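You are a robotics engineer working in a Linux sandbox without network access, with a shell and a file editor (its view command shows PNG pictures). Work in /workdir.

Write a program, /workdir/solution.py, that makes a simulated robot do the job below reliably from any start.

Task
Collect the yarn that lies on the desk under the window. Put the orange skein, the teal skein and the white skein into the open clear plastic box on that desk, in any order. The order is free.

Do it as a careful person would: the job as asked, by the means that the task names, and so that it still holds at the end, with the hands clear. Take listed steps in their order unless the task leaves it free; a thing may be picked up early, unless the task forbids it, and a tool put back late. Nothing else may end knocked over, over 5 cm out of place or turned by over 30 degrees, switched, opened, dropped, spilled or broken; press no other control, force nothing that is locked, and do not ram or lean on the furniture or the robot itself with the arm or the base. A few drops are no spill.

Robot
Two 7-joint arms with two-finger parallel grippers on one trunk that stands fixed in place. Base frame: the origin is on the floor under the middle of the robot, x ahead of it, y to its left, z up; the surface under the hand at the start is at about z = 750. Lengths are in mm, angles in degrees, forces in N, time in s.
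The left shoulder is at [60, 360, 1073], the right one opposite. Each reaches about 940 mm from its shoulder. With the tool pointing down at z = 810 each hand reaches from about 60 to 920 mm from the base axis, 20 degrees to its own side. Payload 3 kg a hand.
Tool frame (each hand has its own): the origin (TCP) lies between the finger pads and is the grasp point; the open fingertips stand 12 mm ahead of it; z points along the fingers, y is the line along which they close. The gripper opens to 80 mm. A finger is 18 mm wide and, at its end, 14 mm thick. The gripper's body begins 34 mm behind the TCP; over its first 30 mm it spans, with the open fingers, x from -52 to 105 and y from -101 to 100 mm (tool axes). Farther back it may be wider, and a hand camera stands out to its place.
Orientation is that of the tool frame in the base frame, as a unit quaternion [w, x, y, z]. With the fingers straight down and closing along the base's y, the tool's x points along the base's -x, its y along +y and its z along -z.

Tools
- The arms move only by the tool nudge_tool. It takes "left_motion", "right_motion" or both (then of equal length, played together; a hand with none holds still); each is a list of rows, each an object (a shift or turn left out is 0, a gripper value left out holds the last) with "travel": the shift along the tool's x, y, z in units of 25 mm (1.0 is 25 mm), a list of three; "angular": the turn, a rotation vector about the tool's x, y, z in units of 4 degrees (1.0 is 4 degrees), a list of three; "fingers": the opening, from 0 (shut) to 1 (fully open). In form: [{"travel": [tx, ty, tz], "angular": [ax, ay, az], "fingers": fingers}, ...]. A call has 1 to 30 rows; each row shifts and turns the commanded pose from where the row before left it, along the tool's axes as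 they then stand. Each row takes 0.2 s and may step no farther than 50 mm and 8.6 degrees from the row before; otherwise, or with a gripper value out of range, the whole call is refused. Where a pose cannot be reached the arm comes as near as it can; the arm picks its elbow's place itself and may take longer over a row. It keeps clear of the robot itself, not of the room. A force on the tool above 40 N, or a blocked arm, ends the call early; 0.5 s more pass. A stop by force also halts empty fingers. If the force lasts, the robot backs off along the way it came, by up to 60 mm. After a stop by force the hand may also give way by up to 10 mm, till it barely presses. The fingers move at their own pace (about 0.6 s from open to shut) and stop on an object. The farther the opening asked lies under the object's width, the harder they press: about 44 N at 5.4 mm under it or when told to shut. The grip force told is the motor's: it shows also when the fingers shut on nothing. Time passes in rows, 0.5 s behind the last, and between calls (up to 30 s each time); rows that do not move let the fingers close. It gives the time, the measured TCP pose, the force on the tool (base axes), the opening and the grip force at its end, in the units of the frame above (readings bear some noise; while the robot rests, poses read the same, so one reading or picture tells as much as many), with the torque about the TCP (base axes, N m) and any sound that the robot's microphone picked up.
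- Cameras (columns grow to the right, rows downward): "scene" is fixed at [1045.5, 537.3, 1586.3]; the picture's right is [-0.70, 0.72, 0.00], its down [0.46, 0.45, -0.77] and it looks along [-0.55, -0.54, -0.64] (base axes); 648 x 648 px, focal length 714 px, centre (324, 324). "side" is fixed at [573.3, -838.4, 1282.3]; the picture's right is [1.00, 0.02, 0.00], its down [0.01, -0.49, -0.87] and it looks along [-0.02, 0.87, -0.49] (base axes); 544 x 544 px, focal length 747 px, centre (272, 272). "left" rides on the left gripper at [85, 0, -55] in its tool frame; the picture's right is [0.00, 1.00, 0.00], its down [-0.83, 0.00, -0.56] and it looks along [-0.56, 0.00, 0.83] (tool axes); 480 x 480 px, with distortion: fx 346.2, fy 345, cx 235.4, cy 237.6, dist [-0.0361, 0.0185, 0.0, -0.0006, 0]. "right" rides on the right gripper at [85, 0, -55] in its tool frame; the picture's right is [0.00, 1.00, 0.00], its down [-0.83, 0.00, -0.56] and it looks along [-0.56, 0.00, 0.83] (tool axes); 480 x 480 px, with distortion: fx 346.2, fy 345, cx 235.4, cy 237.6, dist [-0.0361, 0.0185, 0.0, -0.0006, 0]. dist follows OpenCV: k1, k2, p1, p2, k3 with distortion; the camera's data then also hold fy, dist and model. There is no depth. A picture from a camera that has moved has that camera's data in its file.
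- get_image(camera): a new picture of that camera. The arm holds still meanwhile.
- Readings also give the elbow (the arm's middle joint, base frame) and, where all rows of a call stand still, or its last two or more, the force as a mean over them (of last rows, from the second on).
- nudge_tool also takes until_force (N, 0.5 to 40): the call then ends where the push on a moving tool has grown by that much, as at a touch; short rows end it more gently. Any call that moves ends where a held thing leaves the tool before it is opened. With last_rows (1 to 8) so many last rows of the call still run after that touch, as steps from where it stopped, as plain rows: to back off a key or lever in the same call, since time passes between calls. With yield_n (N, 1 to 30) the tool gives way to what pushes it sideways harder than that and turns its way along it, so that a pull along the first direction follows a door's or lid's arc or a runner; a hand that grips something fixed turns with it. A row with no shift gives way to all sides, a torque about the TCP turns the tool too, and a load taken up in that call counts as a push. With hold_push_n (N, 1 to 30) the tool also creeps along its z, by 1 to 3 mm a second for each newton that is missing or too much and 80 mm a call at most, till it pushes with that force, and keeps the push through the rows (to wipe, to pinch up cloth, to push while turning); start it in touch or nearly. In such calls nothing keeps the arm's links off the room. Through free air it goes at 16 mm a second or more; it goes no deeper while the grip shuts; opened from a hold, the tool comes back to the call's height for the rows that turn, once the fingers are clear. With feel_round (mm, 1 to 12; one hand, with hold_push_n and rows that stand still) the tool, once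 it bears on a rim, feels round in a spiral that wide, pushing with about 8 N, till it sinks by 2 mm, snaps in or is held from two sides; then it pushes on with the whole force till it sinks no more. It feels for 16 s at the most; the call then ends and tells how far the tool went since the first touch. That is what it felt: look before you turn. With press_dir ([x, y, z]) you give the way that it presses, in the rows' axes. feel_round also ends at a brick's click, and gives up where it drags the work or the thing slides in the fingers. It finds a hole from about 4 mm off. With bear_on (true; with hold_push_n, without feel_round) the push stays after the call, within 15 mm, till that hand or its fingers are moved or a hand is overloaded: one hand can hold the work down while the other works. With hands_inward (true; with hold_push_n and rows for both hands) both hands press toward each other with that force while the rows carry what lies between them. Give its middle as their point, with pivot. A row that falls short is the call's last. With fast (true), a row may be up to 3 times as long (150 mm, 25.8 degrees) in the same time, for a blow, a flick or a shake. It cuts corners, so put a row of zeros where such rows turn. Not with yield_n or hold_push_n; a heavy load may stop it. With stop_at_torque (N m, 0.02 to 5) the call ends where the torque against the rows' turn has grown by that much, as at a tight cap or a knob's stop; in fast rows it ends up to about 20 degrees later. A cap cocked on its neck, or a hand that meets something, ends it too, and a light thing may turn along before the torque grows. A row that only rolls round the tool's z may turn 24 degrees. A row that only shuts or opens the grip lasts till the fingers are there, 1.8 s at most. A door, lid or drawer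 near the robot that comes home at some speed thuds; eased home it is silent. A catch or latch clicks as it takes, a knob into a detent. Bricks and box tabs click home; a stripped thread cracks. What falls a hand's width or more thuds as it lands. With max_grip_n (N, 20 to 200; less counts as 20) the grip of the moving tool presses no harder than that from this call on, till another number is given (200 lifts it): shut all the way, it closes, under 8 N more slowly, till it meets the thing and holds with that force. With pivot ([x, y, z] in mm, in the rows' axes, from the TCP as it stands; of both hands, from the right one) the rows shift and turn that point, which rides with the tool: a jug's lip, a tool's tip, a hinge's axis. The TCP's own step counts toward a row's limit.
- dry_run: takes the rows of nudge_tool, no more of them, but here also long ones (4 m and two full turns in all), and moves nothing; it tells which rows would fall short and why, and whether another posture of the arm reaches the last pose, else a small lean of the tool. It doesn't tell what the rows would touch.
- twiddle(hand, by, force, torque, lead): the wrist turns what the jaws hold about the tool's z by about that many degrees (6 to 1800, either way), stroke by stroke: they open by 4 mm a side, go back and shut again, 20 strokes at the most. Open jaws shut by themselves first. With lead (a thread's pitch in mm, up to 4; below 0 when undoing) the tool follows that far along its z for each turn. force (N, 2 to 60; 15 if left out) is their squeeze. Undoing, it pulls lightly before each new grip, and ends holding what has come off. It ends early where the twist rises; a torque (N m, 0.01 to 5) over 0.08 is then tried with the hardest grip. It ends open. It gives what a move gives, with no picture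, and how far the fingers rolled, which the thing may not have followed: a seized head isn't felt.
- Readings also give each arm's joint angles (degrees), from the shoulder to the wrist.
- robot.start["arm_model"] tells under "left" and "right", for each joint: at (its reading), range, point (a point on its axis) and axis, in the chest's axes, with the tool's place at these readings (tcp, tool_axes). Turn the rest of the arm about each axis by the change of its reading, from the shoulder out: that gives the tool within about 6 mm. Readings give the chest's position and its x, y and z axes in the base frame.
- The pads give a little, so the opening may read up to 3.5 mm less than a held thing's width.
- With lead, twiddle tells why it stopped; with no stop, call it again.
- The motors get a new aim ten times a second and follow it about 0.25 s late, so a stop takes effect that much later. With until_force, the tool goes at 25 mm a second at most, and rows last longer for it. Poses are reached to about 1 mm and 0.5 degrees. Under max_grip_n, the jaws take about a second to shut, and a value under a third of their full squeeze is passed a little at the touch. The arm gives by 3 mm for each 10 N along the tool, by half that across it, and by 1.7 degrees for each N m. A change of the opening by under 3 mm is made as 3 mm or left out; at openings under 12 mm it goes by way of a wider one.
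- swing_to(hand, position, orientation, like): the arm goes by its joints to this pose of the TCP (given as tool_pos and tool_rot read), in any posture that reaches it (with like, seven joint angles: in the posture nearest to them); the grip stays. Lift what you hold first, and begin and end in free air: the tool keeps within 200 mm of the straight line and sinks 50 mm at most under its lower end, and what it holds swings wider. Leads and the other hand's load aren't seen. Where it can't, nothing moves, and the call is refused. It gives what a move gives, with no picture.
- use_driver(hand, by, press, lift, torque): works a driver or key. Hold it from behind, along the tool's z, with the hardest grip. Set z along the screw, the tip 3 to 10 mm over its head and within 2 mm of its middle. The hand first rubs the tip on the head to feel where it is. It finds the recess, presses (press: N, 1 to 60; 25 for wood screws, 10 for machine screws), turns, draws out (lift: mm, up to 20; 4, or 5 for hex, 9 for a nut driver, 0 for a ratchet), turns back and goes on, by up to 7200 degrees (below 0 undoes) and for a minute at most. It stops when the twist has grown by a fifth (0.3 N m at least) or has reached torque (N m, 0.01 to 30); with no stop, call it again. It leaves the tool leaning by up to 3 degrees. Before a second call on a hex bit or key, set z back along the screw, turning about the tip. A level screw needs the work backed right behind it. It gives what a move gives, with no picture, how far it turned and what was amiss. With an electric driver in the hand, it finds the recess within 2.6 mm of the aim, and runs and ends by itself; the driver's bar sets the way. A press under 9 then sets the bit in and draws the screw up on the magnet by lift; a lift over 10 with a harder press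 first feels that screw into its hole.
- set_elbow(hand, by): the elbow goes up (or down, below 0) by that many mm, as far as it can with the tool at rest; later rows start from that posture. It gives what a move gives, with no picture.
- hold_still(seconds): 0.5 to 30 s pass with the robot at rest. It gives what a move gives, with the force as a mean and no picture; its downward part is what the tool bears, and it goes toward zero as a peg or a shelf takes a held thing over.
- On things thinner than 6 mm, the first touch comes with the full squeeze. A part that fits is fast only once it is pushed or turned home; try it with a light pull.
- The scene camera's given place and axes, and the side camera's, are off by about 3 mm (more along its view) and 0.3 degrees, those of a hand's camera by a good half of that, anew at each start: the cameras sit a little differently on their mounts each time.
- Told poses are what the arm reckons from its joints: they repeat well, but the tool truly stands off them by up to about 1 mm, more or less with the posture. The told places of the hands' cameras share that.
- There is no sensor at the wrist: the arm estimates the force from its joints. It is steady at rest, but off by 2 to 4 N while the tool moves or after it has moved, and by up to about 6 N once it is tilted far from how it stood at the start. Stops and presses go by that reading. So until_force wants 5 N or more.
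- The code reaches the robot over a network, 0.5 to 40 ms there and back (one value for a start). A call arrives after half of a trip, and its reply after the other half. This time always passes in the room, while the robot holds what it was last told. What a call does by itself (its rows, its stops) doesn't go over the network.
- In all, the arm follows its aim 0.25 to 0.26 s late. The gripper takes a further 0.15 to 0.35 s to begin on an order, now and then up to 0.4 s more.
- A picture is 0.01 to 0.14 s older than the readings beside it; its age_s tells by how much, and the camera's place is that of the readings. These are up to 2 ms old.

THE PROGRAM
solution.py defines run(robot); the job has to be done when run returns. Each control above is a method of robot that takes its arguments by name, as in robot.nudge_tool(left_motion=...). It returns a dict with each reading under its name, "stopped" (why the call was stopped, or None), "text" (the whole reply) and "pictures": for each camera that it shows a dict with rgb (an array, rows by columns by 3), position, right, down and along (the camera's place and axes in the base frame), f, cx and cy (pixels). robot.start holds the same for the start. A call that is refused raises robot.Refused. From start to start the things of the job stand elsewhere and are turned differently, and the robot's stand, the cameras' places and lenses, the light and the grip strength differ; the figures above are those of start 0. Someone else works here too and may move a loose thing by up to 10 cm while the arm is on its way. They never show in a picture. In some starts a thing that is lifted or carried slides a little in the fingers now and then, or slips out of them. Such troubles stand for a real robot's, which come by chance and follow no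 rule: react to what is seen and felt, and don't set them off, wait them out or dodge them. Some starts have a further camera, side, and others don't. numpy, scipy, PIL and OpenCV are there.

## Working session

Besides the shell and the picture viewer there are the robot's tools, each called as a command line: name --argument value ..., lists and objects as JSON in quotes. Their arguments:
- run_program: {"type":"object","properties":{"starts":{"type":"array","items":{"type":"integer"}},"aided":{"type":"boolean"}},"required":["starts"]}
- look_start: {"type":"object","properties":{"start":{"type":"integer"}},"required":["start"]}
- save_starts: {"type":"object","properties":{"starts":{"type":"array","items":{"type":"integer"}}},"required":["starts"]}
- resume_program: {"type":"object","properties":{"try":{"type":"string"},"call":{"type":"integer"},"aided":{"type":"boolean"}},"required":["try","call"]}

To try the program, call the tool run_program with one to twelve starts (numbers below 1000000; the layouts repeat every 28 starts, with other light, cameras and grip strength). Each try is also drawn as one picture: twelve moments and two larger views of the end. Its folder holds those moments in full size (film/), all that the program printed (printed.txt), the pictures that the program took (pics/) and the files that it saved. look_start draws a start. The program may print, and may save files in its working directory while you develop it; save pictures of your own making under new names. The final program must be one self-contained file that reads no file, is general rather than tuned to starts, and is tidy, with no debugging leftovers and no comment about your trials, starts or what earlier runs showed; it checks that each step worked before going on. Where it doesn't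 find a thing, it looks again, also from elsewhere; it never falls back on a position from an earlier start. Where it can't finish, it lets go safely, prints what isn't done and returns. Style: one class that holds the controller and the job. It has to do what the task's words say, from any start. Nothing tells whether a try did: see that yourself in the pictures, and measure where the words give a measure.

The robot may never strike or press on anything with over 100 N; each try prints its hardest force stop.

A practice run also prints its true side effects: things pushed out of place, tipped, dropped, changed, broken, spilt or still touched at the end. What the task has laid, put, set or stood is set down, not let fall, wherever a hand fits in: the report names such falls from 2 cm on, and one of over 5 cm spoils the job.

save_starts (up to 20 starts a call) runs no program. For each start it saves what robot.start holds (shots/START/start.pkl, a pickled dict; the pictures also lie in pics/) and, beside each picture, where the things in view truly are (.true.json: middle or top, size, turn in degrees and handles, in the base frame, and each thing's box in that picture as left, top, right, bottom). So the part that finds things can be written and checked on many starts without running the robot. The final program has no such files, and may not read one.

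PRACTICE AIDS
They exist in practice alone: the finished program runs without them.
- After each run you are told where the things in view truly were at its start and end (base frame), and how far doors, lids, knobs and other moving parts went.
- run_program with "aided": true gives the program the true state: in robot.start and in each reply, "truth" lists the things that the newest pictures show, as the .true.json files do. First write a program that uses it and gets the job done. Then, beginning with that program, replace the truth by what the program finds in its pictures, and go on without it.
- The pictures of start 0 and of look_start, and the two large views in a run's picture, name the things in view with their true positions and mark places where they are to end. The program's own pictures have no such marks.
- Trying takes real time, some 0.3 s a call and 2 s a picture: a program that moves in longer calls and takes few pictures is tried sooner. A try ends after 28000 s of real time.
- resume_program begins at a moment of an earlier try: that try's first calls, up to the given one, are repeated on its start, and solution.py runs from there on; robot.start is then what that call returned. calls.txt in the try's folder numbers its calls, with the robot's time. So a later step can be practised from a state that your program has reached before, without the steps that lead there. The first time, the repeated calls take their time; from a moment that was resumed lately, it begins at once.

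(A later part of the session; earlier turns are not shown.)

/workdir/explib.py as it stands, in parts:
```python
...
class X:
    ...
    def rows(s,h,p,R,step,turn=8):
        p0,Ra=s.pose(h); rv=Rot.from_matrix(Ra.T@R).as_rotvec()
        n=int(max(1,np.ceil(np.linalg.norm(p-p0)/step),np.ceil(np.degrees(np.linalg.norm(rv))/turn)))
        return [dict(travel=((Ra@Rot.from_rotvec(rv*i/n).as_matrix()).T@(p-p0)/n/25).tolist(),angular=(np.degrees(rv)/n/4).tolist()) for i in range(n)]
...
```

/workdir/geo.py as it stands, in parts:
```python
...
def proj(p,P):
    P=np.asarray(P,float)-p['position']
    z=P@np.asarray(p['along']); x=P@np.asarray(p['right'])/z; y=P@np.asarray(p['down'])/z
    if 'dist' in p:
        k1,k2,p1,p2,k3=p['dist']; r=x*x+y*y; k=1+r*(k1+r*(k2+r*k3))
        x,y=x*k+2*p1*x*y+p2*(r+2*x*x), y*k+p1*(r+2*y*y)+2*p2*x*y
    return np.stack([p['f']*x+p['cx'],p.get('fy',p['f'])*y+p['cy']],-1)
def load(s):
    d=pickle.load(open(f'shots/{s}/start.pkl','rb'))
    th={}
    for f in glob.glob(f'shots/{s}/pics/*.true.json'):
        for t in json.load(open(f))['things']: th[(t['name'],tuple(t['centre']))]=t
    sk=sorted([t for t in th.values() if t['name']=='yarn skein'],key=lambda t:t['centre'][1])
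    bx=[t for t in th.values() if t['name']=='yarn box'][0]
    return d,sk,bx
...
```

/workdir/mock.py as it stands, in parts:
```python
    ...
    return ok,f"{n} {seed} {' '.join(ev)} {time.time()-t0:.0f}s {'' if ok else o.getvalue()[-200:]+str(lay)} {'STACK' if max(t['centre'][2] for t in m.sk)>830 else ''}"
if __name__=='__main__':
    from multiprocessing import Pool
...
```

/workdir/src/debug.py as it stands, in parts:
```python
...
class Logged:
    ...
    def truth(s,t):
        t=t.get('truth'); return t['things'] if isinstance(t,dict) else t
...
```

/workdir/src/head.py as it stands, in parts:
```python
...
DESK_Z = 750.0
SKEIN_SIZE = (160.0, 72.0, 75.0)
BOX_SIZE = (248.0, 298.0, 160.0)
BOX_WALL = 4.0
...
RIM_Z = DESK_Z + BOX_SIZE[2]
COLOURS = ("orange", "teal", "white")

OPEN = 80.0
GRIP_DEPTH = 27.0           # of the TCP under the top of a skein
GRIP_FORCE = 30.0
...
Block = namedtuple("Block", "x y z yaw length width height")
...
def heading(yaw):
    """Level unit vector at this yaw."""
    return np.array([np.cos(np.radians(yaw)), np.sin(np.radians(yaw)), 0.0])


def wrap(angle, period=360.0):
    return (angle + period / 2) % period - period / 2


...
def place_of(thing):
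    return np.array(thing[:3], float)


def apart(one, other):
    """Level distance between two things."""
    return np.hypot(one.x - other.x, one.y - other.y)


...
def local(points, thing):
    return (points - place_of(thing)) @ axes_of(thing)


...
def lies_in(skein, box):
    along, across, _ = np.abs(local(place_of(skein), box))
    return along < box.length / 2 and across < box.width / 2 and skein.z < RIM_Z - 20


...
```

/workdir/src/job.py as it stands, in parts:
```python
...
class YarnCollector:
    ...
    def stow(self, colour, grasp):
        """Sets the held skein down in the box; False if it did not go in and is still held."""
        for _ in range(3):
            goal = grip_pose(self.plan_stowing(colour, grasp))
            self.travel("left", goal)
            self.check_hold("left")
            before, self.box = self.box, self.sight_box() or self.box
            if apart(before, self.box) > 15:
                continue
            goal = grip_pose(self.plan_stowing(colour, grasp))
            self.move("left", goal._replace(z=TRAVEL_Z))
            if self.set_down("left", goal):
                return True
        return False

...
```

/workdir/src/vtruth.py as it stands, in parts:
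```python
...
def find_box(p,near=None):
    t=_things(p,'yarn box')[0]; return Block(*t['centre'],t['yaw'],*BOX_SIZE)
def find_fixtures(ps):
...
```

View /workdir/v/a.png

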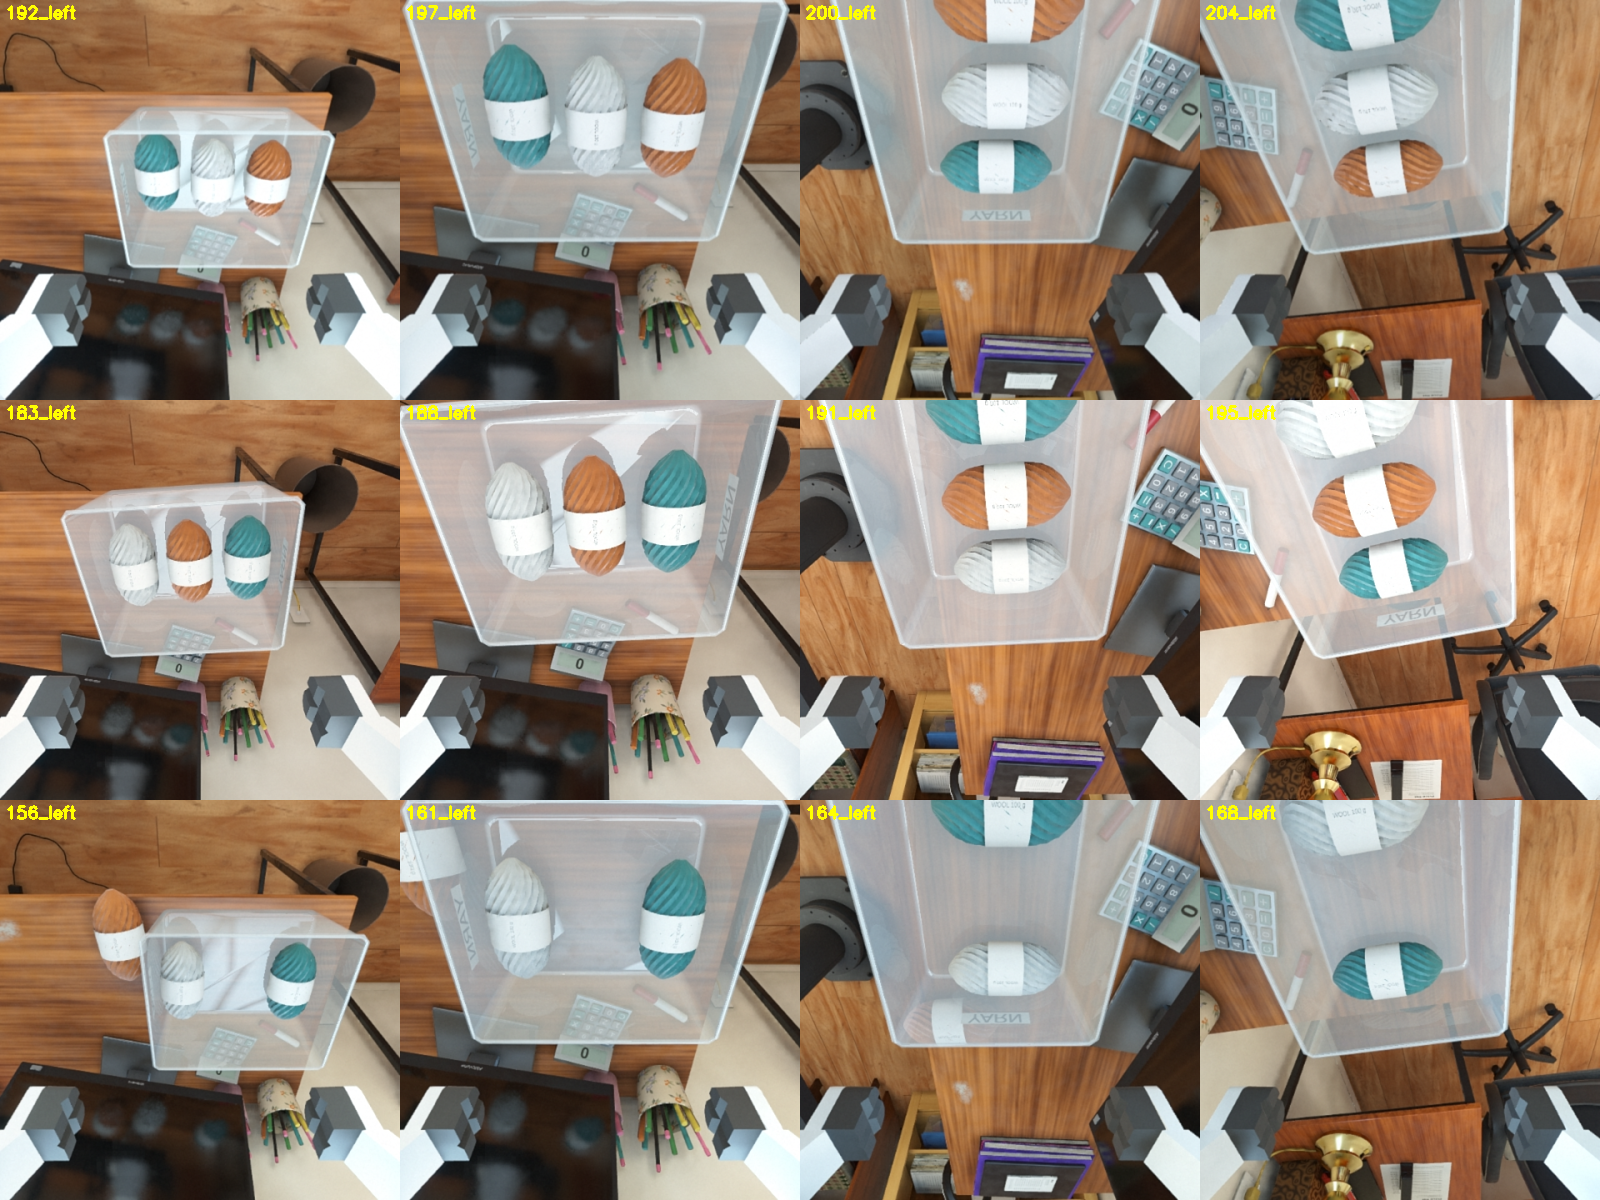

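```bash
cd /workdir && cat > data.py <<'E'
import glob,pickle,json,os,cv2,numpy as np
def readpic(f):
    p=json.load(open(f[:-4]+'.json'))
    for k in ('position','right','down','along','dist'): p[k]=np.array(p[k],float)
    p['rgb']=cv2.imread(f)[:,:,::-1].copy(); p['file']=f; return p
def runpics(pattern):
    out=[]
    for t in sorted(glob.glob(pattern+'/truth.pkl')):
        d=os.path.dirname(t)
        for e in pickle.load(open(t,'rb')):
            f=f"{d}/pics/{e['n']:03d}_{e['cam']}.png"
            if os.path.exists(f):
                p=readpic(f); p['truth']=e['truth']; p['chain']=e['chain']; p['cam']=e['cam']; out.append(p)
    return out
def startpics(ns):
    out=[]
    for n in ns:
        d=pickle.load(open(f'shots/{n}/start.pkl','rb')); th={}
        for f in glob.glob(f'shots/{n}/pics/*.true.json'):
            for t in json.load(open(f))['things']: th[(t['name'],tuple(t['centre']))]=t
        for c in ('left','right'):
            p=dict(d['pictures'][c]); p['truth']=list(th.values()); p['file']=f'shots/{n}/pics/000_{c}.png'; p['cam']=c; p['chain']=['start']; out.append(p)
    return out
def things(p,n): return [t for t in p['truth'] if t['name']==n]
E
python - <<'E'
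import sys; sys.path.insert(0,'/workdir')
from data import *; from geo import proj
ps=[p for p in runpics('runs/011*') if 'sight' in p['chain']]
tiles=[]
for p in ps:
    cam=p['position']
    if cam[2]<1000 : continue
    t=min(things(p,'yarn skein'),key=lambda t:np.linalg.norm(np.array(t['centre'])-cam-p['along']*260))
    c=np.array(t['centre'],float); c[2]=787.5; y=np.radians(t['yaw']); a=np.array([np.cos(y),np.sin(y),0])
    if a@(c-cam)<0: a=-a
    # unroll: s along, theta round
    b=np.cross([0,0,1],a)
    S,V=np.meshgrid(np.arange(-100,100,.25),np.arange(-50,50,.25))
    P=c+S[...,None]*a+V[...,None]*b
    uv=proj(p,P).astype(np.float32)
    im=cv2.remap(p['rgb'],uv[...,0],uv[...,1],cv2.INTER_CUBIC)
    def draw(Q,col):
        d=Q-cam; k=(c[2]-cam[2])/d[:,2]; G=cam+d*k[:,None]-c
        for g in G: cv2.circle(im,(int((g@a+100)*4),int((g@b+50)*4)),1,col,-1)
    s=np.linspace(-80,80,81); prof=lambda s:np.interp(np.abs(s),[0,20,40,50,60,70,76,80],[37,36.5,33,30,25,17,11,5])
    r=prof(s); dr=(prof(s+.5)-prof(s-.5)); sc=(cam-c)@a; w=cam-c-sc*a; rho=np.linalg.norm(w); w/=rho; n=np.cross(a,w)
    ct=(r-dr*(s-sc))/rho; ok=abs(ct)<1
    for sg in (1,-1): draw((c+s[:,None]*a+r[:,None]*(ct[:,None]*w+sg*np.sqrt(np.maximum(1-ct*ct,0))[:,None]*n))[ok],(0,0,255))
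    th=np.radians(np.arange(-80,81,4))
    for e in (-27,27): draw(c+e*a+37.5*(np.cos(th)[:,None]*w+np.sin(th)[:,None]*n),(255,0,0))
    tiles.append(im)
print(len(tiles))
tiles=tiles[:2]+tiles[3:9]
cv2.imwrite('v/a.png',np.vstack([np.hstack(tiles[i:i+2]) for i in range(0,6,2)])[:,:,::-1])
E
```

```text
0Traceback (most recent call last):
  File "<stdin>", line 29, in <module>
    return _nx.concatenate(arrs, 1, dtype=dtype, casting=casting)
           ~~~~~~~~~~~~~~~^^^^^^^^^^^^^^^^^^^^^^^^^^^^^^^^^^^^^^^
ValueError: need at least one array to concatenate
```

View /workdir/v/a.png

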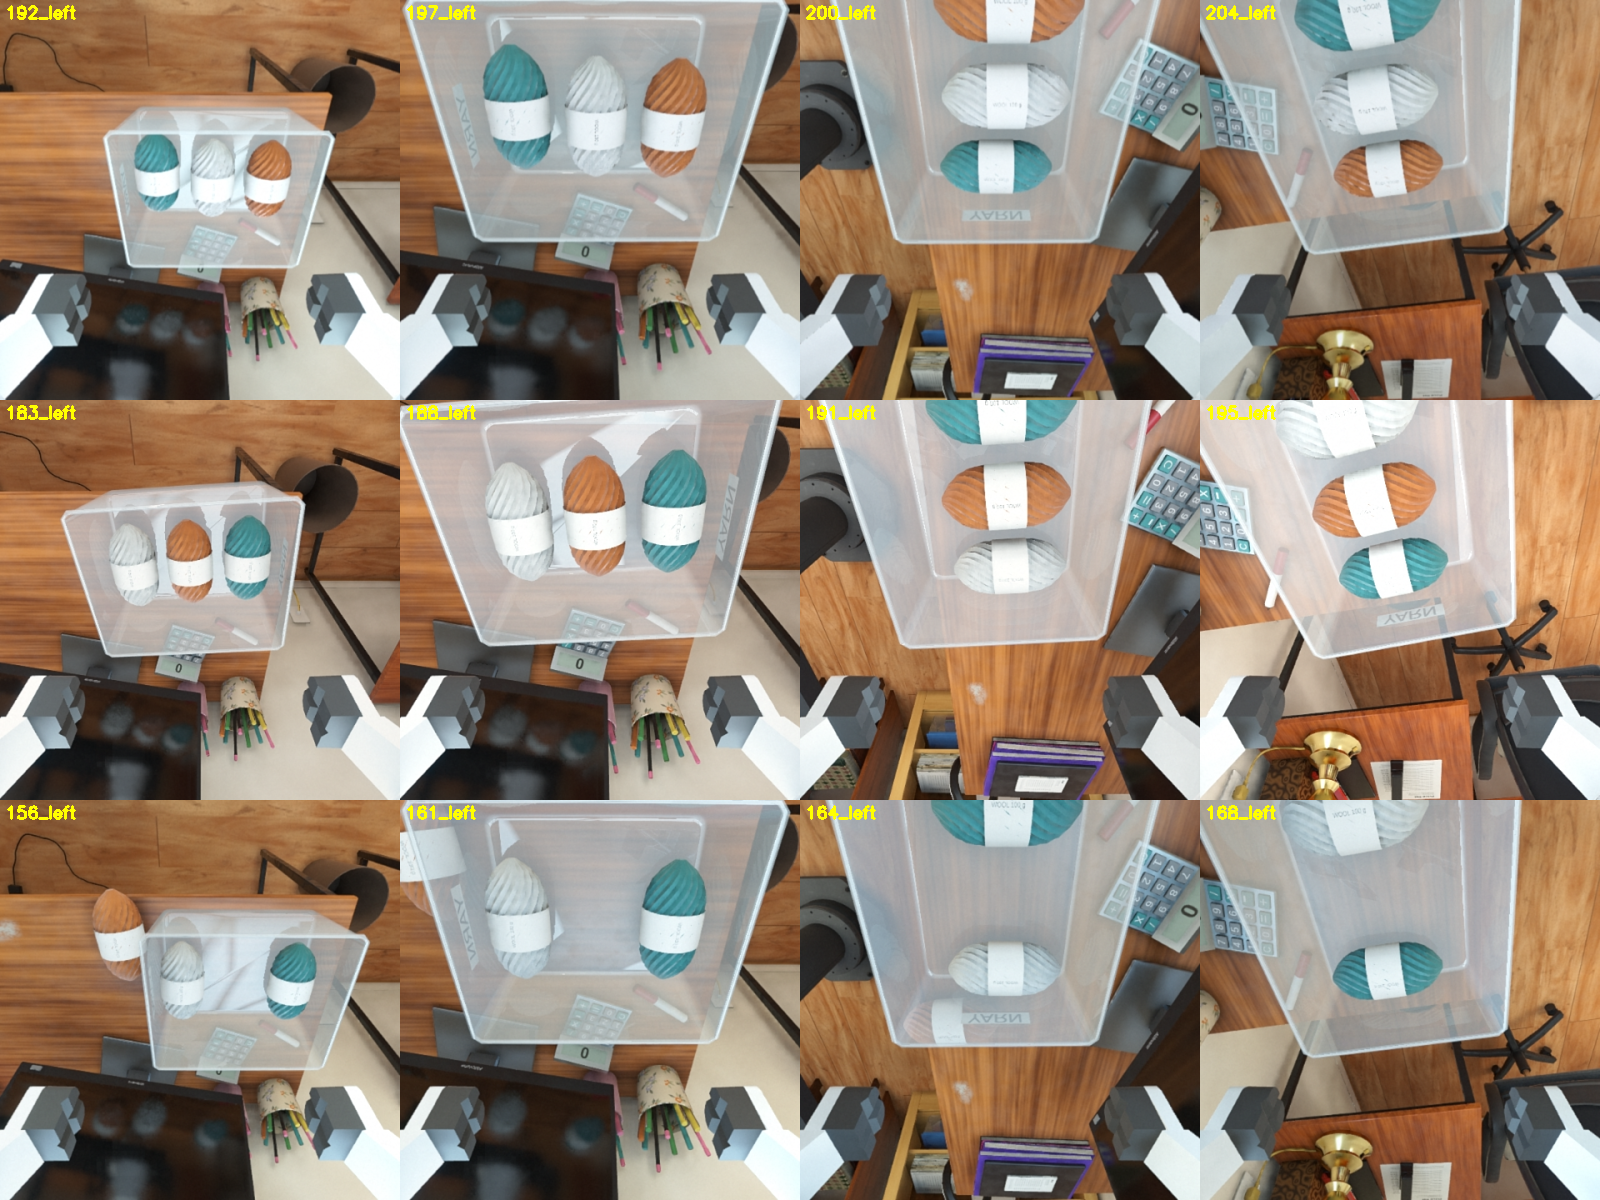

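```bash
cd /workdir && python - <<'E'
s=open('data.py').read()
s=s.replace('''        for e in pickle.load(open(t,'rb')):
            f=f"{d}/pics/{e['n']:03d}_{e['cam']}.png"
            if os.path.exists(f):''','''        fs=[f for f in sorted(glob.glob(d+'/pics/*.png')) if '/000_' not in f]; es=pickle.load(open(t,'rb'))
        if len(fs)!=len(es): print('mismatch',d,len(fs),len(es))
        for e,f in zip(es,fs):
            if f.endswith(e['cam']+'.png'):''')
open('data.py','w').write(s)
E
cat > prof.py <<'E'
from data import *; from geo import proj
ps=[p for p in runpics('runs/011*') if 'sight' in p['chain']]
tiles=[]
for p in ps:
    cam=p['position']
    if cam[2]<1000 : continue
    t=min(things(p,'yarn skein'),key=lambda t:np.linalg.norm(np.array(t['centre'])-cam-p['along']*260))
    c=np.array(t['centre'],float); c[2]=787.5; y=np.radians(t['yaw']); a=np.array([np.cos(y),np.sin(y),0])
    if a@(c-cam)<0: a=-a
    b=np.cross([0,0,1],a)
    S,V=np.meshgrid(np.arange(-100,100,.25),np.arange(-50,50,.25))
    P=c+S[...,None]*a+V[...,None]*b
    uv=proj(p,P).astype(np.float32)
    im=cv2.remap(p['rgb'],uv[...,0],uv[...,1],cv2.INTER_CUBIC)
    def draw(Q,col):
        d=Q-cam; k=(c[2]-cam[2])/d[:,2]; G=cam+d*k[:,None]-c
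        for g in G: cv2.circle(im,(int((g@a+100)*4),int((g@b+50)*4)),1,col,-1)
    s=np.linspace(-80,80,81); prof=lambda s:np.interp(np.abs(s),[0,20,40,50,60,70,76,80],[37,36.5,33,30,25,17,11,5])
    r=prof(s); dr=(prof(s+.5)-prof(s-.5)); sc=(cam-c)@a; w=cam-c-sc*a; rho=np.linalg.norm(w); w/=rho; n=np.cross(a,w)
    ct=(r-dr*(s-sc))/rho; ok=abs(ct)<1
    for sg in (1,-1): draw((c+s[:,None]*a+r[:,None]*(ct[:,None]*w+sg*np.sqrt(np.maximum(1-ct*ct,0))[:,None]*n))[ok],(0,0,255))
    th=np.radians(np.arange(-80,81,4))
    for e in (-27,27): draw(c+e*a+37.5*(np.cos(th)[:,None]*w+np.sin(th)[:,None]*n),(255,0,0))
    tiles.append(im)
print(len(tiles))
tiles=tiles[:2]+tiles[3:9]
cv2.imwrite('v/b.png',np.vstack([np.hstack(tiles[i:i+2]) for i in range(0,4,2)])[:,:,::-1])
E
python prof.py
```

```text
12
```

View /workdir/v/b.png

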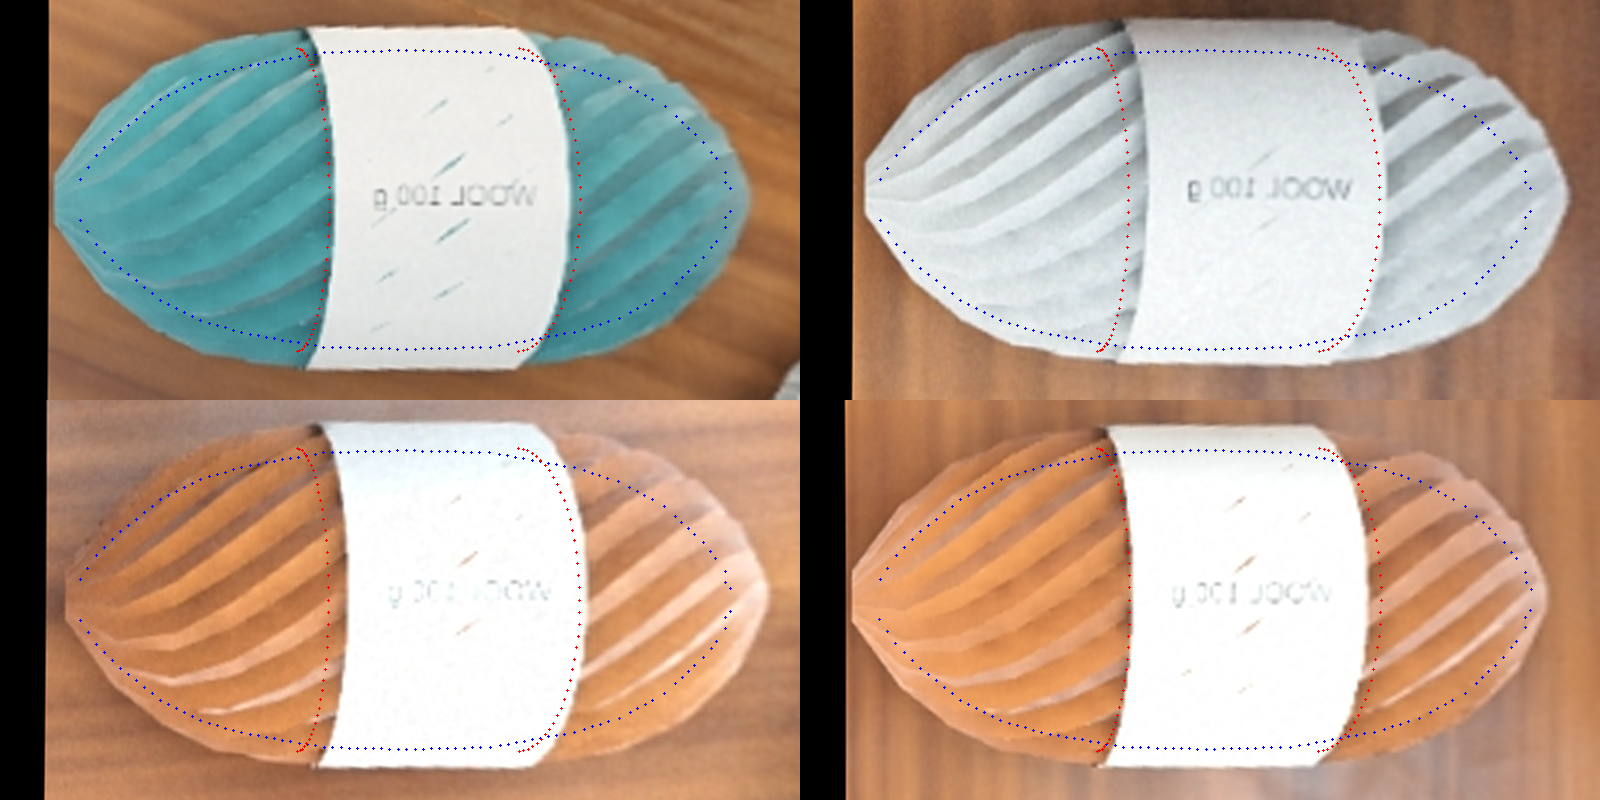

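```bash
cd /workdir && cat > fitprof.py <<'E'
from data import *; from geo import proj
from scipy import ndimage, optimize
ps=[p for p in runpics('runs/011*') if 'sight' in p['chain'] or 'EXTRA' in p['chain']]
items=[]
for p in ps:
    lab=cv2.cvtColor(p['rgb'].astype(np.float32)/255,cv2.COLOR_RGB2Lab)
    gx=ndimage.gaussian_filter(lab,(1.5,1.5,0),order=(0,1,0)); gy=ndimage.gaussian_filter(lab,(1.5,1.5,0),order=(1,0,0))
    J=np.dstack([(gx*gx).sum(2),(gx*gy).sum(2),(gy*gy).sum(2)])
    for t in things(p,'yarn skein'):
        uv=proj(p,t['centre'])
        if 60<uv[0]<420 and 50<uv[1]<330 and p['position'][2]>1000: items.append((p,J,t))
print(len(items))
S=np.array([0,26,40,50,60,70,78,85.])
def sc(it,q,d):
    p,J,t=it; R=np.r_[q[0],q[0],q[1:7]]; zc,k,bw,L=q[7:11]; SS=S.copy(); SS[-1]=L
    c=np.array(t['centre'],float)+[d[0],d[1],zc]; y=np.radians(t['yaw']+d[2]); a=np.array([np.cos(y),np.sin(y),0])
    prof=lambda s:np.interp(np.abs(s),SS,R); K=np.array([1,1,k])
    e=(p['position']-c)/K; se=e@a; w=e-se*a; rho=np.linalg.norm(w); w/=rho; n=np.cross(a,w)
    pt=lambda s,th:c+K*(s[:,None]*a+prof(s)[:,None]*(np.cos(th)[:,None]*w+np.sin(th)[:,None]*n))
    s=np.linspace(-L+1,L-1,60); dr=(prof(s+3)-prof(s-3))/6; ct=(prof(s)-dr*(s-se))/rho; ok=abs(ct)<1; th=np.arccos(np.clip(ct,-1,1))
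    b=np.radians(np.linspace(-70,70,15)); tot=0
    for C,m in ((pt(s,th),ok),(pt(s,-th),ok),(pt(b*0+bw,b),b<9),(pt(b*0-bw,b),b<9)):
        uv=proj(p,C); T=np.gradient(uv,axis=0); T/=np.linalg.norm(T,axis=1)[:,None]+1e-9
        j=[ndimage.map_coordinates(J[...,i],uv.T[::-1],order=1) for i in range(3)]
        v=(j[0]-j[2])*(T[:,1]**2-T[:,0]**2)-4*j[1]*T[:,0]*T[:,1]
        tot+=(np.sqrt(np.maximum(v,0))*m).sum()
    return tot/150
q=np.array([42.5,38,34,29,22,13,5,0.5,1,25.5,85]); D=[np.zeros(3) for _ in items]
for it in range(4):
    for i,x in enumerate(items):
        D[i]=optimize.minimize(lambda d:-sc(x,q,d),D[i],method='Nelder-Mead',options=dict(initial_simplex=D[i]+np.r_[np.zeros((1,3)),np.eye(3)*2],xatol=.1,fatol=.01)).x
    Z=np.array([1,1,1,1,1,1,1,2,.04,1,1.])
    q=optimize.minimize(lambda u:-np.mean([sc(x,u*Z,d) for x,d in zip(items,D)]),q/Z,method='Nelder-Mead',options=dict(initial_simplex=q/Z+np.r_[np.zeros((1,11)),np.eye(11)],maxfev=250)).x*Z
    print(np.round(q,2),np.mean([sc(x,q,d) for x,d in zip(items,D)]).round(3),'offs',np.round(np.mean(D,0),1),np.round(np.std(D,0),1))
E
time python fitprof.py
```

```text
37
[42.17 39.36 37.46 32.39 24.21 16.56  3.94  1.2   0.94 25.01 73.56] 5.747 offs [-0.4 -0.4 -0. ] [1.6 2.3 1.2]
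[42.02 39.67 37.29 32.68 24.97 17.56  8.89  1.73  0.93 25.06 73.97] 6.333 offs [-0.4 -0.3 -0. ] [1.7 2.5 0.6]
[42.05 39.68 37.32 32.85 24.79 18.14 16.21  1.77  0.92 25.04 73.79] 6.413 offs [-0.3 -0.3  0. ] [1.7 2.5 0.6]
[42.03 39.65 37.32 32.79 24.97 17.86 16.56  1.75  0.93 25.07 73.79] 6.416 offs [-0.3 -0.3  0. ] [1.7 2.4 0.6]
real	0m16.548s
user	0m16.534s
sys	0m0.172s
```

```bash
cd /workdir && cat > src/vision.py <<'E'
# ---------------------------------------------------------------------------- seeing

def project(picture, points):
    """Pixels (column, row) of points in a hand camera's picture."""
    axes = np.column_stack([picture["right"], picture["down"], picture["along"]])
    x, y, depth = np.moveaxis((points - picture["position"]) @ axes, -1, 0)
    x, y = np.array([x, y]) / np.where(depth > 10, depth, np.nan)
    k1, k2, p1, p2, k3 = picture["dist"]
    r2 = x * x + y * y
    gain = 1 + r2 * (k1 + r2 * (k2 + r2 * k3))
    x, y = (x * gain + 2 * p1 * x * y + p2 * (r2 + 2 * x * x),
            y * gain + 2 * p2 * x * y + p1 * (r2 + 2 * y * y))
    return np.stack([picture["f"] * x + picture["cx"], picture["fy"] * y + picture["cy"]], -1)


def sample(image, pixels):
    """Values of an image at these pixels; nan outside of it."""
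    if image.ndim == 3:
        return np.array([sample(image[..., k], pixels) for k in range(image.shape[2])])
    where = np.moveaxis(np.nan_to_num(pixels[..., ::-1], nan=-9.0), -1, 0)
    return ndimage.map_coordinates(image, where, order=1, cval=np.nan)


def seen_mean(values, least=0.5):
    """Mean over the last axis of what is in view; it fades where under this share is."""
    count = np.isfinite(values).sum(axis=-1)
    return np.nansum(values, axis=-1) / np.maximum(count, least * values.shape[-1])


def level_grid(z, spacing):
    """Points at this height over all of the desk, by x and y."""
    return np.stack(np.meshgrid(np.arange(380.0, 1100.0, spacing), np.arange(-760.0, 760.0, spacing),
                                [z], indexing="ij"), -1)[:, :, 0]


def climb(score, start, step, reach=2):
    """The best of a small grid of (x, y, z, yaw) around a start; a step of 0 fixes a value."""
    ticks = [size * np.arange(-reach, reach + 1) if size else [0] for size in step]
    trials = np.add(start, list(itertools.product(*ticks)))
    return trials[np.argmax(score(trials))]


def blurred(image, sigma):
    return cv2.GaussianBlur(image, (0, 0), sigma)


def view_of(picture):
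    """A picture with the maps that skeins are found in."""
    rgb = blurred(picture["rgb"].astype(np.float32), 1.0)
    low, high = rgb.min(axis=2), rgb.max(axis=2) + 1
    pale = np.clip((low / high - 0.55) / 0.2, 0, 1) * np.clip((low - 70) / 50, 0, 1)
    down, right = np.gradient(cv2.cvtColor(rgb / 255, cv2.COLOR_RGB2Lab), axis=(0, 1))
    edges = np.dstack([(a * b).sum(axis=2) for a, b in ((right, right), (right, down), (down, down))])
    pixels_per_mm = 0.87 * picture["f"] / (picture["position"][2] - DESK_Z - 40)
    return View(picture, rgb, pale, edges, blurred(edges, 3.5 * pixels_per_mm), pixels_per_mm)


def edge_energy(edges, pixels, onward):
    """How much more the picture changes across short lines than along them, and in all."""
    xx, xy, yy = sample(edges, pixels)
    u, v = np.moveaxis(onward - pixels, -1, 0)
    return ((xx - yy) * (v * v - u * u) - 4 * xy * u * v) / (u * u + v * v + 1e-9), xx + yy


def skein_pixels(view, poses, along, around=None, side=1):
    """Pixels of points on skeins with poses (x, y, z, yaw); nan where they face away.

    A point lies `along` the axis and `around` it from the side that faces the camera; with no
    `around` it lies on the outline, on the given side.
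    """
    poses = poses[:, None]
    yaw = np.radians(poses[..., 3:])
    axis = np.concatenate([np.cos(yaw), np.sin(yaw), 0 * yaw], axis=-1)
    eye = (view.picture["position"] - poses[..., :3]) / SKEIN_SQUASH
    eye_along = (eye * axis).sum(axis=-1)
    facing = eye - eye_along[..., None] * axis
    distance = np.linalg.norm(facing, axis=-1)
    facing /= distance[..., None]
    radius, ahead, behind = (np.interp(np.abs(along + d), *SKEIN_PROFILE) for d in (0, 4, -4))
    horizon = (radius - (ahead - behind) / 8 * (along - eye_along)) / distance
    if around is None:
        around = side * np.arccos(np.where(np.abs(horizon) < 1, horizon, np.nan))
    else:
        around = np.where(np.cos(np.radians(around)) > horizon, np.radians(around), np.nan)
    out = np.cos(around)[..., None] * facing + np.sin(around)[..., None] * np.cross(axis, facing)
    offset = along[:, None] * axis + radius[:, None] * out
    return project(view.picture, poses[..., :3] + offset * SKEIN_SQUASH)


def patch(along, around):
    return [values.ravel().astype(float) for values in np.meshgrid(along, around)]


BAND = patch((-16, 0, 16), (-45, -15, 15, 45))
BAND_EDGES = patch((-BAND_HALF, BAND_HALF), range(-65, 66, 10))
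ENDS = patch((-58, -48, -37, 37, 48, 58), (-40, -15, 15, 40))
OUTLINE = patch(np.linspace(-78, 78, 27), (-1, 1))


def likeness(view, poses):
    """From 0 to 1: is there a smooth pale band between two ends with twisted ribs?"""
    along, around = ENDS
    across, total = edge_energy(view.grain, skein_pixels(view, poses, along, around),
                                skein_pixels(view, poses, along + 1, around + RIB_TWIST))
    ribs = np.clip(across / (total + 0.15), 0, 1)
    ribs = np.sqrt(seen_mean(ribs[:, along < 0]) * seen_mean(ribs[:, along > 0]))
    return ribs * seen_mean(sample(view.pale, skein_pixels(view, poses, *BAND)))


def sharpness(view, edges, poses):
    """How well the outline of a skein and of its band lie on edges in the picture."""
    along, side = OUTLINE
    outline, _ = edge_energy(edges, skein_pixels(view, poses, along, side=side),
                             skein_pixels(view, poses, along + 1, side=side))
    along, around = BAND_EDGES
    band, _ = edge_energy(edges, skein_pixels(view, poses, along, around),
                          skein_pixels(view, poses, along, around + 1))
    return seen_mean(np.maximum(np.hstack([outline, band]), 0) ** 0.35, least=0.75)


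def fit_skein(view, pose):
    """The skein nearest to a rough pose (x, y, z, yaw): its merit, colour and block."""
    for step, reach in ((4.0, 4), (2.0, 2), (1.0, 2), (0.4, 2)):
        edges = blurred(view.edges, 0.5 * step * view.pixels_per_mm)
        pose = climb(lambda poses: sharpness(view, edges, poses), pose, (step, step, 0, step), reach)
    poses = pose[None]
    band, ends = (np.nan_to_num(seen_mean(sample(view.rgb, skein_pixels(view, poses, *part))[:, 0]))
                  + 1 for part in (BAND, ENDS))
    red, green, _ = ends / band
    colour = "teal" if red < 0.85 * green else "orange" if red > 1.12 * green else "white"
    merit = likeness(view, poses)[0] * np.tanh(sharpness(view, edges, poses)[0] / 2)
    return merit, colour, Block(*pose, *SKEIN_SIZE)


def skeins_in(picture, box):
    """Every skein in a picture, on the desk, in the box or on another skein."""
    view = view_of(picture)
    for z in DESK_Z + SKEIN_SIZE[2] * np.array([0.5, 1.5]):
        places = level_grid(z, 9.0).reshape(-1, 3)
        if box:
            inside = (np.abs(local(places, box)[:, :2]) < np.array(box[4:6]) / 2).all(axis=1)
            places[inside, 2] += BOX_WALL
        poses = np.column_stack([places, np.zeros(len(places))])
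        front = skein_pixels(view, poses, np.zeros(1), np.zeros(1))
        poses = poses[sample(view.pale, front)[:, 0] > 0.5]
        poses = np.vstack([poses + [0, 0, 0, yaw] for yaw in range(0, 180, 15)])
        scores = likeness(view, poses)
        for _ in range(5):
            if not np.any(scores > 0.3):
                break
            best = poses[scores.argmax()]
            yield fit_skein(view, best)
            scores[np.linalg.norm(poses[:, :2] - best[:2], axis=1) < 45] = 0


def rim_points(poses, out):
    """Points along the rims of boxes with poses (x, y, z, yaw), so far outside the rim's crest."""
    run = np.linspace(-0.85, 0.85, 20)
    a, b = np.array(BOX_SIZE[:2]) / 2 + RIM_CREST + out
    one = np.ones_like(run)
    u, v = np.hstack([[run, one], [run, -one], [one, run], [-one, run]]) * [[a], [b]]
    x, y, z, yaw = poses.T[..., None]
    cos, sin = np.cos(np.radians(yaw)), np.sin(np.radians(yaw))
    return np.stack([x + cos * u - sin * v, y + sin * u + cos * v, z + 0 * u], -1)


def box_in(picture):
    """The box whose rim shows best as a thin pale line: its merit and block."""
    blue = np.sqrt(blurred(picture["rgb"][..., 2].astype(np.float32), 0.8))

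    def crest(poses):
        inner, middle, outer = (sample(blue, project(picture, rim_points(poses, out)))
                                for out in (-7, 0, 7))
        return seen_mean(np.tanh(middle - inner) + np.tanh(middle - outer), least=0.8) / 2

    spacing, half = 3.0, 72
    grid = level_grid(RIM_Z, spacing)
    plan = np.nan_to_num(sample(blue, project(picture, grid)), nan=0).astype(np.float32)
    lines = blurred(np.tanh(cv2.morphologyEx(plan, cv2.MORPH_TOPHAT, np.ones((5, 5))) / 1.5), 1.0)
    guesses = []
    for yaw in range(0, 180, 2):
        cells = np.rint(rim_points(np.array([[0, 0, 0, yaw]]), 0)[0, :, :2] / spacing).astype(int)
        rim = np.zeros((2 * half + 1,) * 2, np.float32)
        rim[tuple(cells.T + half)] = 1
        scores = cv2.filter2D(lines, -1, rim, borderType=cv2.BORDER_CONSTANT)
        guesses.append((scores.max(), *grid.reshape(-1, 3)[scores.argmax()], yaw))
    fits = []
    for _, *pose in sorted(guesses, reverse=True)[:8]:
        for step in (2.0, 0.7, 0.3):
            pose = climb(crest, pose, (step, step, 0, step / 3))
        x, y, _, yaw = pose
        fits.append((crest(pose[None])[0], Block(x, y, RIM_Z - BOX_SIZE[2] / 2, yaw, *BOX_SIZE)))
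    return max(fits)


E
python - <<'E'
h=open('/workdir/src/head.py').read()
h=h.replace('''OPEN = 80.0
''','''# What the cameras see of them: a ribbed spindle in a paper band, and a pale line along the rim.
SKEIN_PROFILE = ((0, 26, 40, 50, 60, 70, 78, 86), (42, 42, 39.5, 36.5, 31, 23, 15, 5))
SKEIN_SQUASH = np.array([1.0, 1.0, 0.95])
BAND_HALF = 25.0
RIB_TWIST = 1.0             # degrees round the axis for each mm along it
RIM_CREST = 1.0             # of that line, outside the walls

OPEN = 80.0
''')
h=h.replace('''
POSTS =''','''# A picture, smoothed; how pale it is; its structure tensor, sharp and averaged; its scale.
View = namedtuple("View", "picture rgb pale edges grain pixels_per_mm")

POSTS =''')
open('/workdir/src/head.py','w').write(h)
E
cat > vis.py <<'E'
from data import *
def build(*fs):
    ns={}; exec(''.join(open('src/'+f).read() for f in ('head.py','vision.py')+fs),ns); return ns
V=build(); globals().update({k:v for k,v in V.items() if not k.startswith('__')})
def blk(t): return Block(*map(float,t['centre']),t['yaw'],*t['size'])
def inview(p,t,m=25):
    b=blk(t); uv=project(p,np.array([place_of(b)+s*heading(b.yaw) for s in (-50,0,50)]))
    return bool(((uv>m)&(uv<[480-m,400])).all())
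E
python - <<'E'
import sys; sys.path.insert(0,'/workdir')
from vis import *
ps=runpics('runs/011*')[::3]+startpics(range(0,40,3))
it=[(view_of(p),t) for p in ps for t in things(p,'yarn skein') if inview(p,t) and t['centre'][2]<800]
print(len(it))
for tw in (-1.4,-1.2,-1,-.8,.6,.8,1,1.2,1.4):
    V['RIB_TWIST']=tw
    s=[likeness(v,np.array([[*t['centre'],t['yaw']]],float))[0] for v,t in it]
    print(tw,np.round(np.percentile(s,[2,10,50,90]),2))
E
```

```text
96
-1.4 [0.   0.   0.01 0.06]
-1.2 [0.   0.   0.02 0.07]
-1 [0.   0.   0.04 0.09]
-0.8 [0.   0.02 0.06 0.12]
0.6 [0.31 0.39 0.49 0.68]
0.8 [0.32 0.4  0.55 0.72]
1 [0.33 0.39 0.57 0.74]
1.2 [0.34 0.38 0.58 0.73]
1.4 [0.33 0.37 0.57 0.71]
```

```bash
cd /workdir && cat > ev.py <<'E'
import sys,time,pickle
from vis import *
from multiprocessing import Pool
def work(p):
    bx=things(p,'yarn box'); box=blk(bx[0]) if bx else None
    t0=time.time(); d=list(skeins_in(p,box)); t1=time.time()
    b=box_in(p) if p['cam']=='left' and p['position'][2]>1150 else None
    return [(m,c,tuple(s)) for m,c,s in d],b and (b[0],tuple(b[1])),t1-t0,time.time()-t1
def report(ps,rs):
    G={}; fp=[]; BX=[]
    for p,(d,b,t1,t2) in zip(ps,rs):
        d=[(m,c,Block(*s)) for m,c,s in d]; ts=things(p,'yarn skein'); bx=things(p,'yarn box'); box=blk(bx[0]) if bx else None
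        kind='close' if p['position'][2]<1000 else 'hover' if p['position'][2]<1100 else 'far'
        for t in ts:
            T=blk(t)
            if not inview(p,t,5) or T.z>900: continue
            near=[x for x in d if apart(x[2],T)<25 and abs(x[2].z-T.z)<20]
            k=kind+('_in' if box and lies_in(T,box) else '')
            if not near: G.setdefault(k,[]).append((0,np.nan,np.nan,np.nan,'?',p['file'],t['centre'])); continue
            m,c,s=max(near); u,v,_=local(place_of(s),T)
            G.setdefault(k,[]).append((m,u,v,wrap(s.yaw-T.yaw,180),c,p['file'],t['centre']))
        for m,c,s in d:
            if not any(apart(s,blk(t))<25 and abs(s.z-blk(t).z)<20 for t in ts):
                rel=min([apart(s,blk(t)) for t in ts]+[999]); fp.append((round(m,2),c,np.round(s[:4]).astype(int).tolist(),int(rel),p['file']))
        if b and box:
            s=Block(*b[1]); uv=project(p,rim_points(np.array([[box.x,box.y,910,box.yaw]]),0)[0]); fr=((uv>0)&(uv<480)).all(1).mean()
            BX.append((b[0],s.x-box.x,s.y-box.y,wrap(s.yaw-box.yaw,180),fr,p['file']))
    for k,g in G.items():
        a=np.array([x[:4] for x in g],float); print(k,len(g),'merit',np.round(np.percentile(a[:,0],[0,5,50]),2),'|err| 50/95/max',np.round(np.nanpercentile(abs(a[:,1:]),[50,95,100],axis=0).T,1).tolist())
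        for x in sorted(g,key=lambda x:x[0])[:3]+sorted([x for x in g if abs(x[2])>4 or abs(x[3])>4],key=lambda x:-abs(x[2]))[:3]: print('    ',np.round(x[:4],2),*x[4:])
    print('FP far from any'); [print('    ',*x) for x in sorted([x for x in fp if x[3]>90],reverse=True)[:5]]
    print('FP near'); [print('    ',*x) for x in sorted([x for x in fp if x[3]<=90],reverse=True)[:4]]
    a=np.array([x[:5] for x in BX]); ok=(abs(a[:,1:3])<8).all(1)&(abs(a[:,3])<3)
    print('box',len(a),ok.sum(),'merit ok',np.round(np.percentile(a[ok,0],[0,5,50]),2),'mean',np.round(a[ok,1:4].mean(0),1),'sd',np.round(a[ok,1:4].std(0),1),'max',np.round(abs(a[ok,1:4]).max(0),1))
    for x in sorted([x for x,o in zip(BX,ok) if not o],reverse=True)[:6]: print('    ',np.round(x[:5],2),x[5])
    print('time',np.round(np.mean([r[2] for r in rs]),2),np.round(np.max([r[3] for r in rs]),2))
if __name__=='__main__':
    ps=[p for a in sys.argv[1:] for p in (startpics(range(*map(int,a.split('-')))) if a[0].isdigit() else runpics(a)) if 'sight_box' not in p['chain']]
    rs=Pool(2).map(work,ps); pickle.dump(rs,open('v/rs.pkl','wb')); report(ps,rs)
E
export OMP_NUM_THREADS=1; time python ev.py 0-40 'runs/011*'
```

```text
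far 207 merit [0.   0.   0.55] |err| 50/95/max [[1.7, 4.2, 5.6], [1.2, 3.4, 7.1], [0.4, 1.0, 5.2]]
     [ 0. nan nan nan] ? shots/0/pics/000_left.png [755.0, -29.0, 787.0]
     [ 0. nan nan nan] ? shots/3/pics/000_left.png [701.0, 52.0, 787.0]
     [ 0. nan nan nan] ? shots/3/pics/000_left.png [716.0, -129.0, 787.0]
     [0.37 1.62 7.09 5.2 ] orange runs/011_start12/pics/037_left.png [594.0, 128.0, 787.0]
     [ 0.5  -2.1   5.56 -0.4 ] orange shots/10/pics/000_left.png [695.0, 38.0, 787.0]
     [ 0.64 -2.81  4.43 -0.6 ] white shots/36/pics/000_right.png [661.0, -160.0, 787.0]
hover 15 merit [0.5  0.52 0.66] |err| 50/95/max [[1.5, 4.0, 5.0], [1.0, 3.1, 4.6], [0.2, 1.6, 3.0]]
     [ 0.5  -5.05 -0.74 -3.  ] white runs/011_start12/pics/063_right.png [648.0, -223.0, 787.0]
     [ 0.52  3.6  -1.    0.  ] white runs/011_start20/pics/145_right.png [701.0, -252.0, 787.0]
     [ 0.54  1.   -2.   -0.4 ] teal runs/011_start20/pics/012_left.png [707.0, -161.0, 787.0]
     [ 0.7   0.84  4.56 -0.6 ] white runs/011_start12/pics/012_left.png [648.0, -223.0, 787.0]
close 12 merit [0.   0.22 0.52] |err| 50/95/max [[2.0, 5.4, 7.9], [0.6, 2.0, 2.0], [0.4, 2.8, 3.8]]
     [ 0. nan nan nan] ? runs/011_start0/pics/016_left.png [643.0, -322.0, 787.0]
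     [ 0.4  3.  -0.6  0.4] white runs/011_start20/pics/150_right.png [701.0, -252.0, 787.0]
     [ 0.42 -7.87 -1.19 -0.4 ] white runs/011_start12/pics/068_right.png [648.0, -223.0, 787.0]
far_in 54 merit [0.   0.   0.55] |err| 50/95/max [[2.6, 3.2, 3.5], [1.6, 3.0, 4.4], [0.4, 0.8, 1.0]]
     [ 0. nan nan nan] ? runs/011_start0/pics/113_left.png [651.0, 216.0, 791.0]
     [ 0. nan nan nan] ? runs/011_start0/pics/130_left.png [657.0, 147.0, 791.0]
     [ 0. nan nan nan] ? runs/011_start0/pics/155_left.png [657.0, 147.0, 791.0]
     [ 0.56  0.92  4.42 -0.4 ] white runs/011_start12/pics/164_left.png [685.0, 234.0, 791.0]
hover_in 1 merit [0.55 0.55 0.55] |err| 50/95/max [[0.2, 0.2, 0.2], [3.4, 3.4, 3.4], [0.2, 0.2, 0.2]]
     [ 0.55  0.16 -3.42 -0.2 ] white runs/011_start0/pics/136_right.png [657.0, 147.0, 791.0]
FP far from any
     0.44 white [805, -442, 788, 87] 269 runs/011_start12/pics/012_left.png
     0.41 white [1066, -320, 788, 1] 372 runs/011_start20/pics/012_left.png
     0.41 white [916, 93, 788, 59] 218 shots/31/pics/000_right.png
     0.4 white [912, 89, 788, 59] 213 shots/31/pics/000_right.png
     0.38 white [1032, -562, 788, 151] 547 shots/36/pics/000_right.png
FP near
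     0.68 orange [624, -47, 862, 1] 39 shots/30/pics/000_right.png
     0.6 orange [663, -7, 862, 0] 55 shots/10/pics/000_right.png
     0.55 orange [648, 3, 862, 27] 71 shots/3/pics/000_right.png
     0.55 orange [643, 18, 788, 4] 29 shots/30/pics/000_right.png
box 74 51 merit ok [0.42 0.45 0.61] mean [-1.3 -0.   0.1] sd [3.6 2.2 0.3] max [7.3 5.7 0.9]
     [  0.63 -21.7   28.7  -89.9    1.  ] shots/5/pics/000_left.png
     [  0.62 -19.3   28.7  -89.9    0.7 ] runs/011_start12/pics/168_left.png
     [  0.59 -20.4   30.    89.     1.  ] runs/011_start12/pics/161_left.png
     [  0.57 -21.   -30.    89.97   0.91] shots/33/pics/000_left.png
     [  0.56 -31.6   29.3  -90.     1.  ] shots/14/pics/000_left.png
     [  0.55 -23.7  -30.    89.33   1.  ] runs/011_start0/pics/036_left.png
time 0.77 0.47
real	1m22.146s
user	2m28.369s
sys	0m7.212s
```

```bash
cd /workdir && sed -i 's/^RIM_CREST = 1.0 /RIM_CREST = 5.3 /' src/head.py && python - <<'E'
import sys,pickle; sys.path.insert(0,'/workdir')
from vis import *
ps=[p for p in startpics(range(40))+runpics('runs/011*') if 'sight_box' not in p['chain']]
rs=pickle.load(open('v/rs.pkl','rb')); rows=[]
for p,(d,*_) in zip(ps,rs):
    v=view_of(p); e=blurred(v.edges,.5*v.pixels_per_mm)
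    for m,c,s in d:
        s=Block(*s); P=np.array([s[:4]]); ts=things(p,'yarn skein')
        ok=any(apart(s,blk(t))<12 and abs(s.z-blk(t).z)<20 for t in ts); rel=min([apart(s,blk(t)) for t in ts]+[999])
        a,sd=OUTLINE; o,ot=edge_energy(e,skein_pixels(v,P,a,side=sd),skein_pixels(v,P,a+1,side=sd))
        a,ar=BAND_EDGES; b,bt=edge_energy(e,skein_pixels(v,P,a,ar),skein_pixels(v,P,a,ar+1))
        f=lambda x,t,k:seen_mean(np.clip(x/(t+k),0,1),.75)[0]
        rows.append((0 if ok else 1 if rel<90 else 2,COLOURS.index(c),likeness(v,P)[0],sharpness(v,e,P)[0],f(o,ot,1),f(b,bt,1),f(np.hstack([o,b]),np.hstack([ot,bt]),1),np.isfinite(o).mean()))
R=np.array(rows); pickle.dump(R,open('v/R.pkl','wb'))
for k,n in enumerate(('true','near','far')):
  for c in range(3):
    r=R[(R[:,0]==k)&(R[:,1]==c)]
    if len(r): print(n,COLOURS[c],len(r),[np.round(np.percentile(r[:,j],[1,10,50] if k==0 else [50,90,100]),2).tolist() for j in range(2,7)])
E
```

```text
true orange 78 [[0.45, 0.52, 0.69], [2.63, 3.16, 4.31], [0.39, 0.56, 0.8], [0.63, 0.84, 0.93], [0.51, 0.66, 0.84]]
true teal 80 [[0.45, 0.53, 0.62], [2.95, 3.77, 4.65], [0.61, 0.75, 0.89], [0.57, 0.86, 0.93], [0.62, 0.8, 0.9]]
true white 79 [[0.4, 0.44, 0.57], [1.53, 2.36, 3.88], [0.38, 0.64, 0.93], [0.27, 0.55, 0.68], [0.42, 0.67, 0.83]]
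near orange 88 [[0.41, 0.6, 0.79], [1.83, 2.32, 2.95], [0.33, 0.54, 0.62], [0.43, 0.55, 0.72], [0.39, 0.5, 0.57]]
near teal 35 [[0.43, 0.57, 0.71], [2.27, 2.54, 3.21], [0.52, 0.58, 0.75], [0.42, 0.49, 0.76], [0.47, 0.55, 0.75]]
near white 128 [[0.37, 0.48, 0.63], [1.35, 2.24, 2.85], [0.38, 0.54, 0.66], [0.26, 0.41, 0.58], [0.33, 0.46, 0.54]]
far orange 94 [[0.29, 0.45, 0.55], [1.44, 2.16, 2.55], [0.29, 0.39, 0.49], [0.34, 0.51, 0.67], [0.3, 0.41, 0.48]]
far teal 3 [[0.38, 0.46, 0.48], [1.25, 1.78, 1.92], [0.32, 0.34, 0.35], [0.26, 0.31, 0.32], [0.31, 0.31, 0.32]]
far white 976 [[0.34, 0.48, 0.61], [1.27, 1.99, 2.74], [0.33, 0.44, 0.62], [0.16, 0.37, 0.62], [0.27, 0.35, 0.6]]
```

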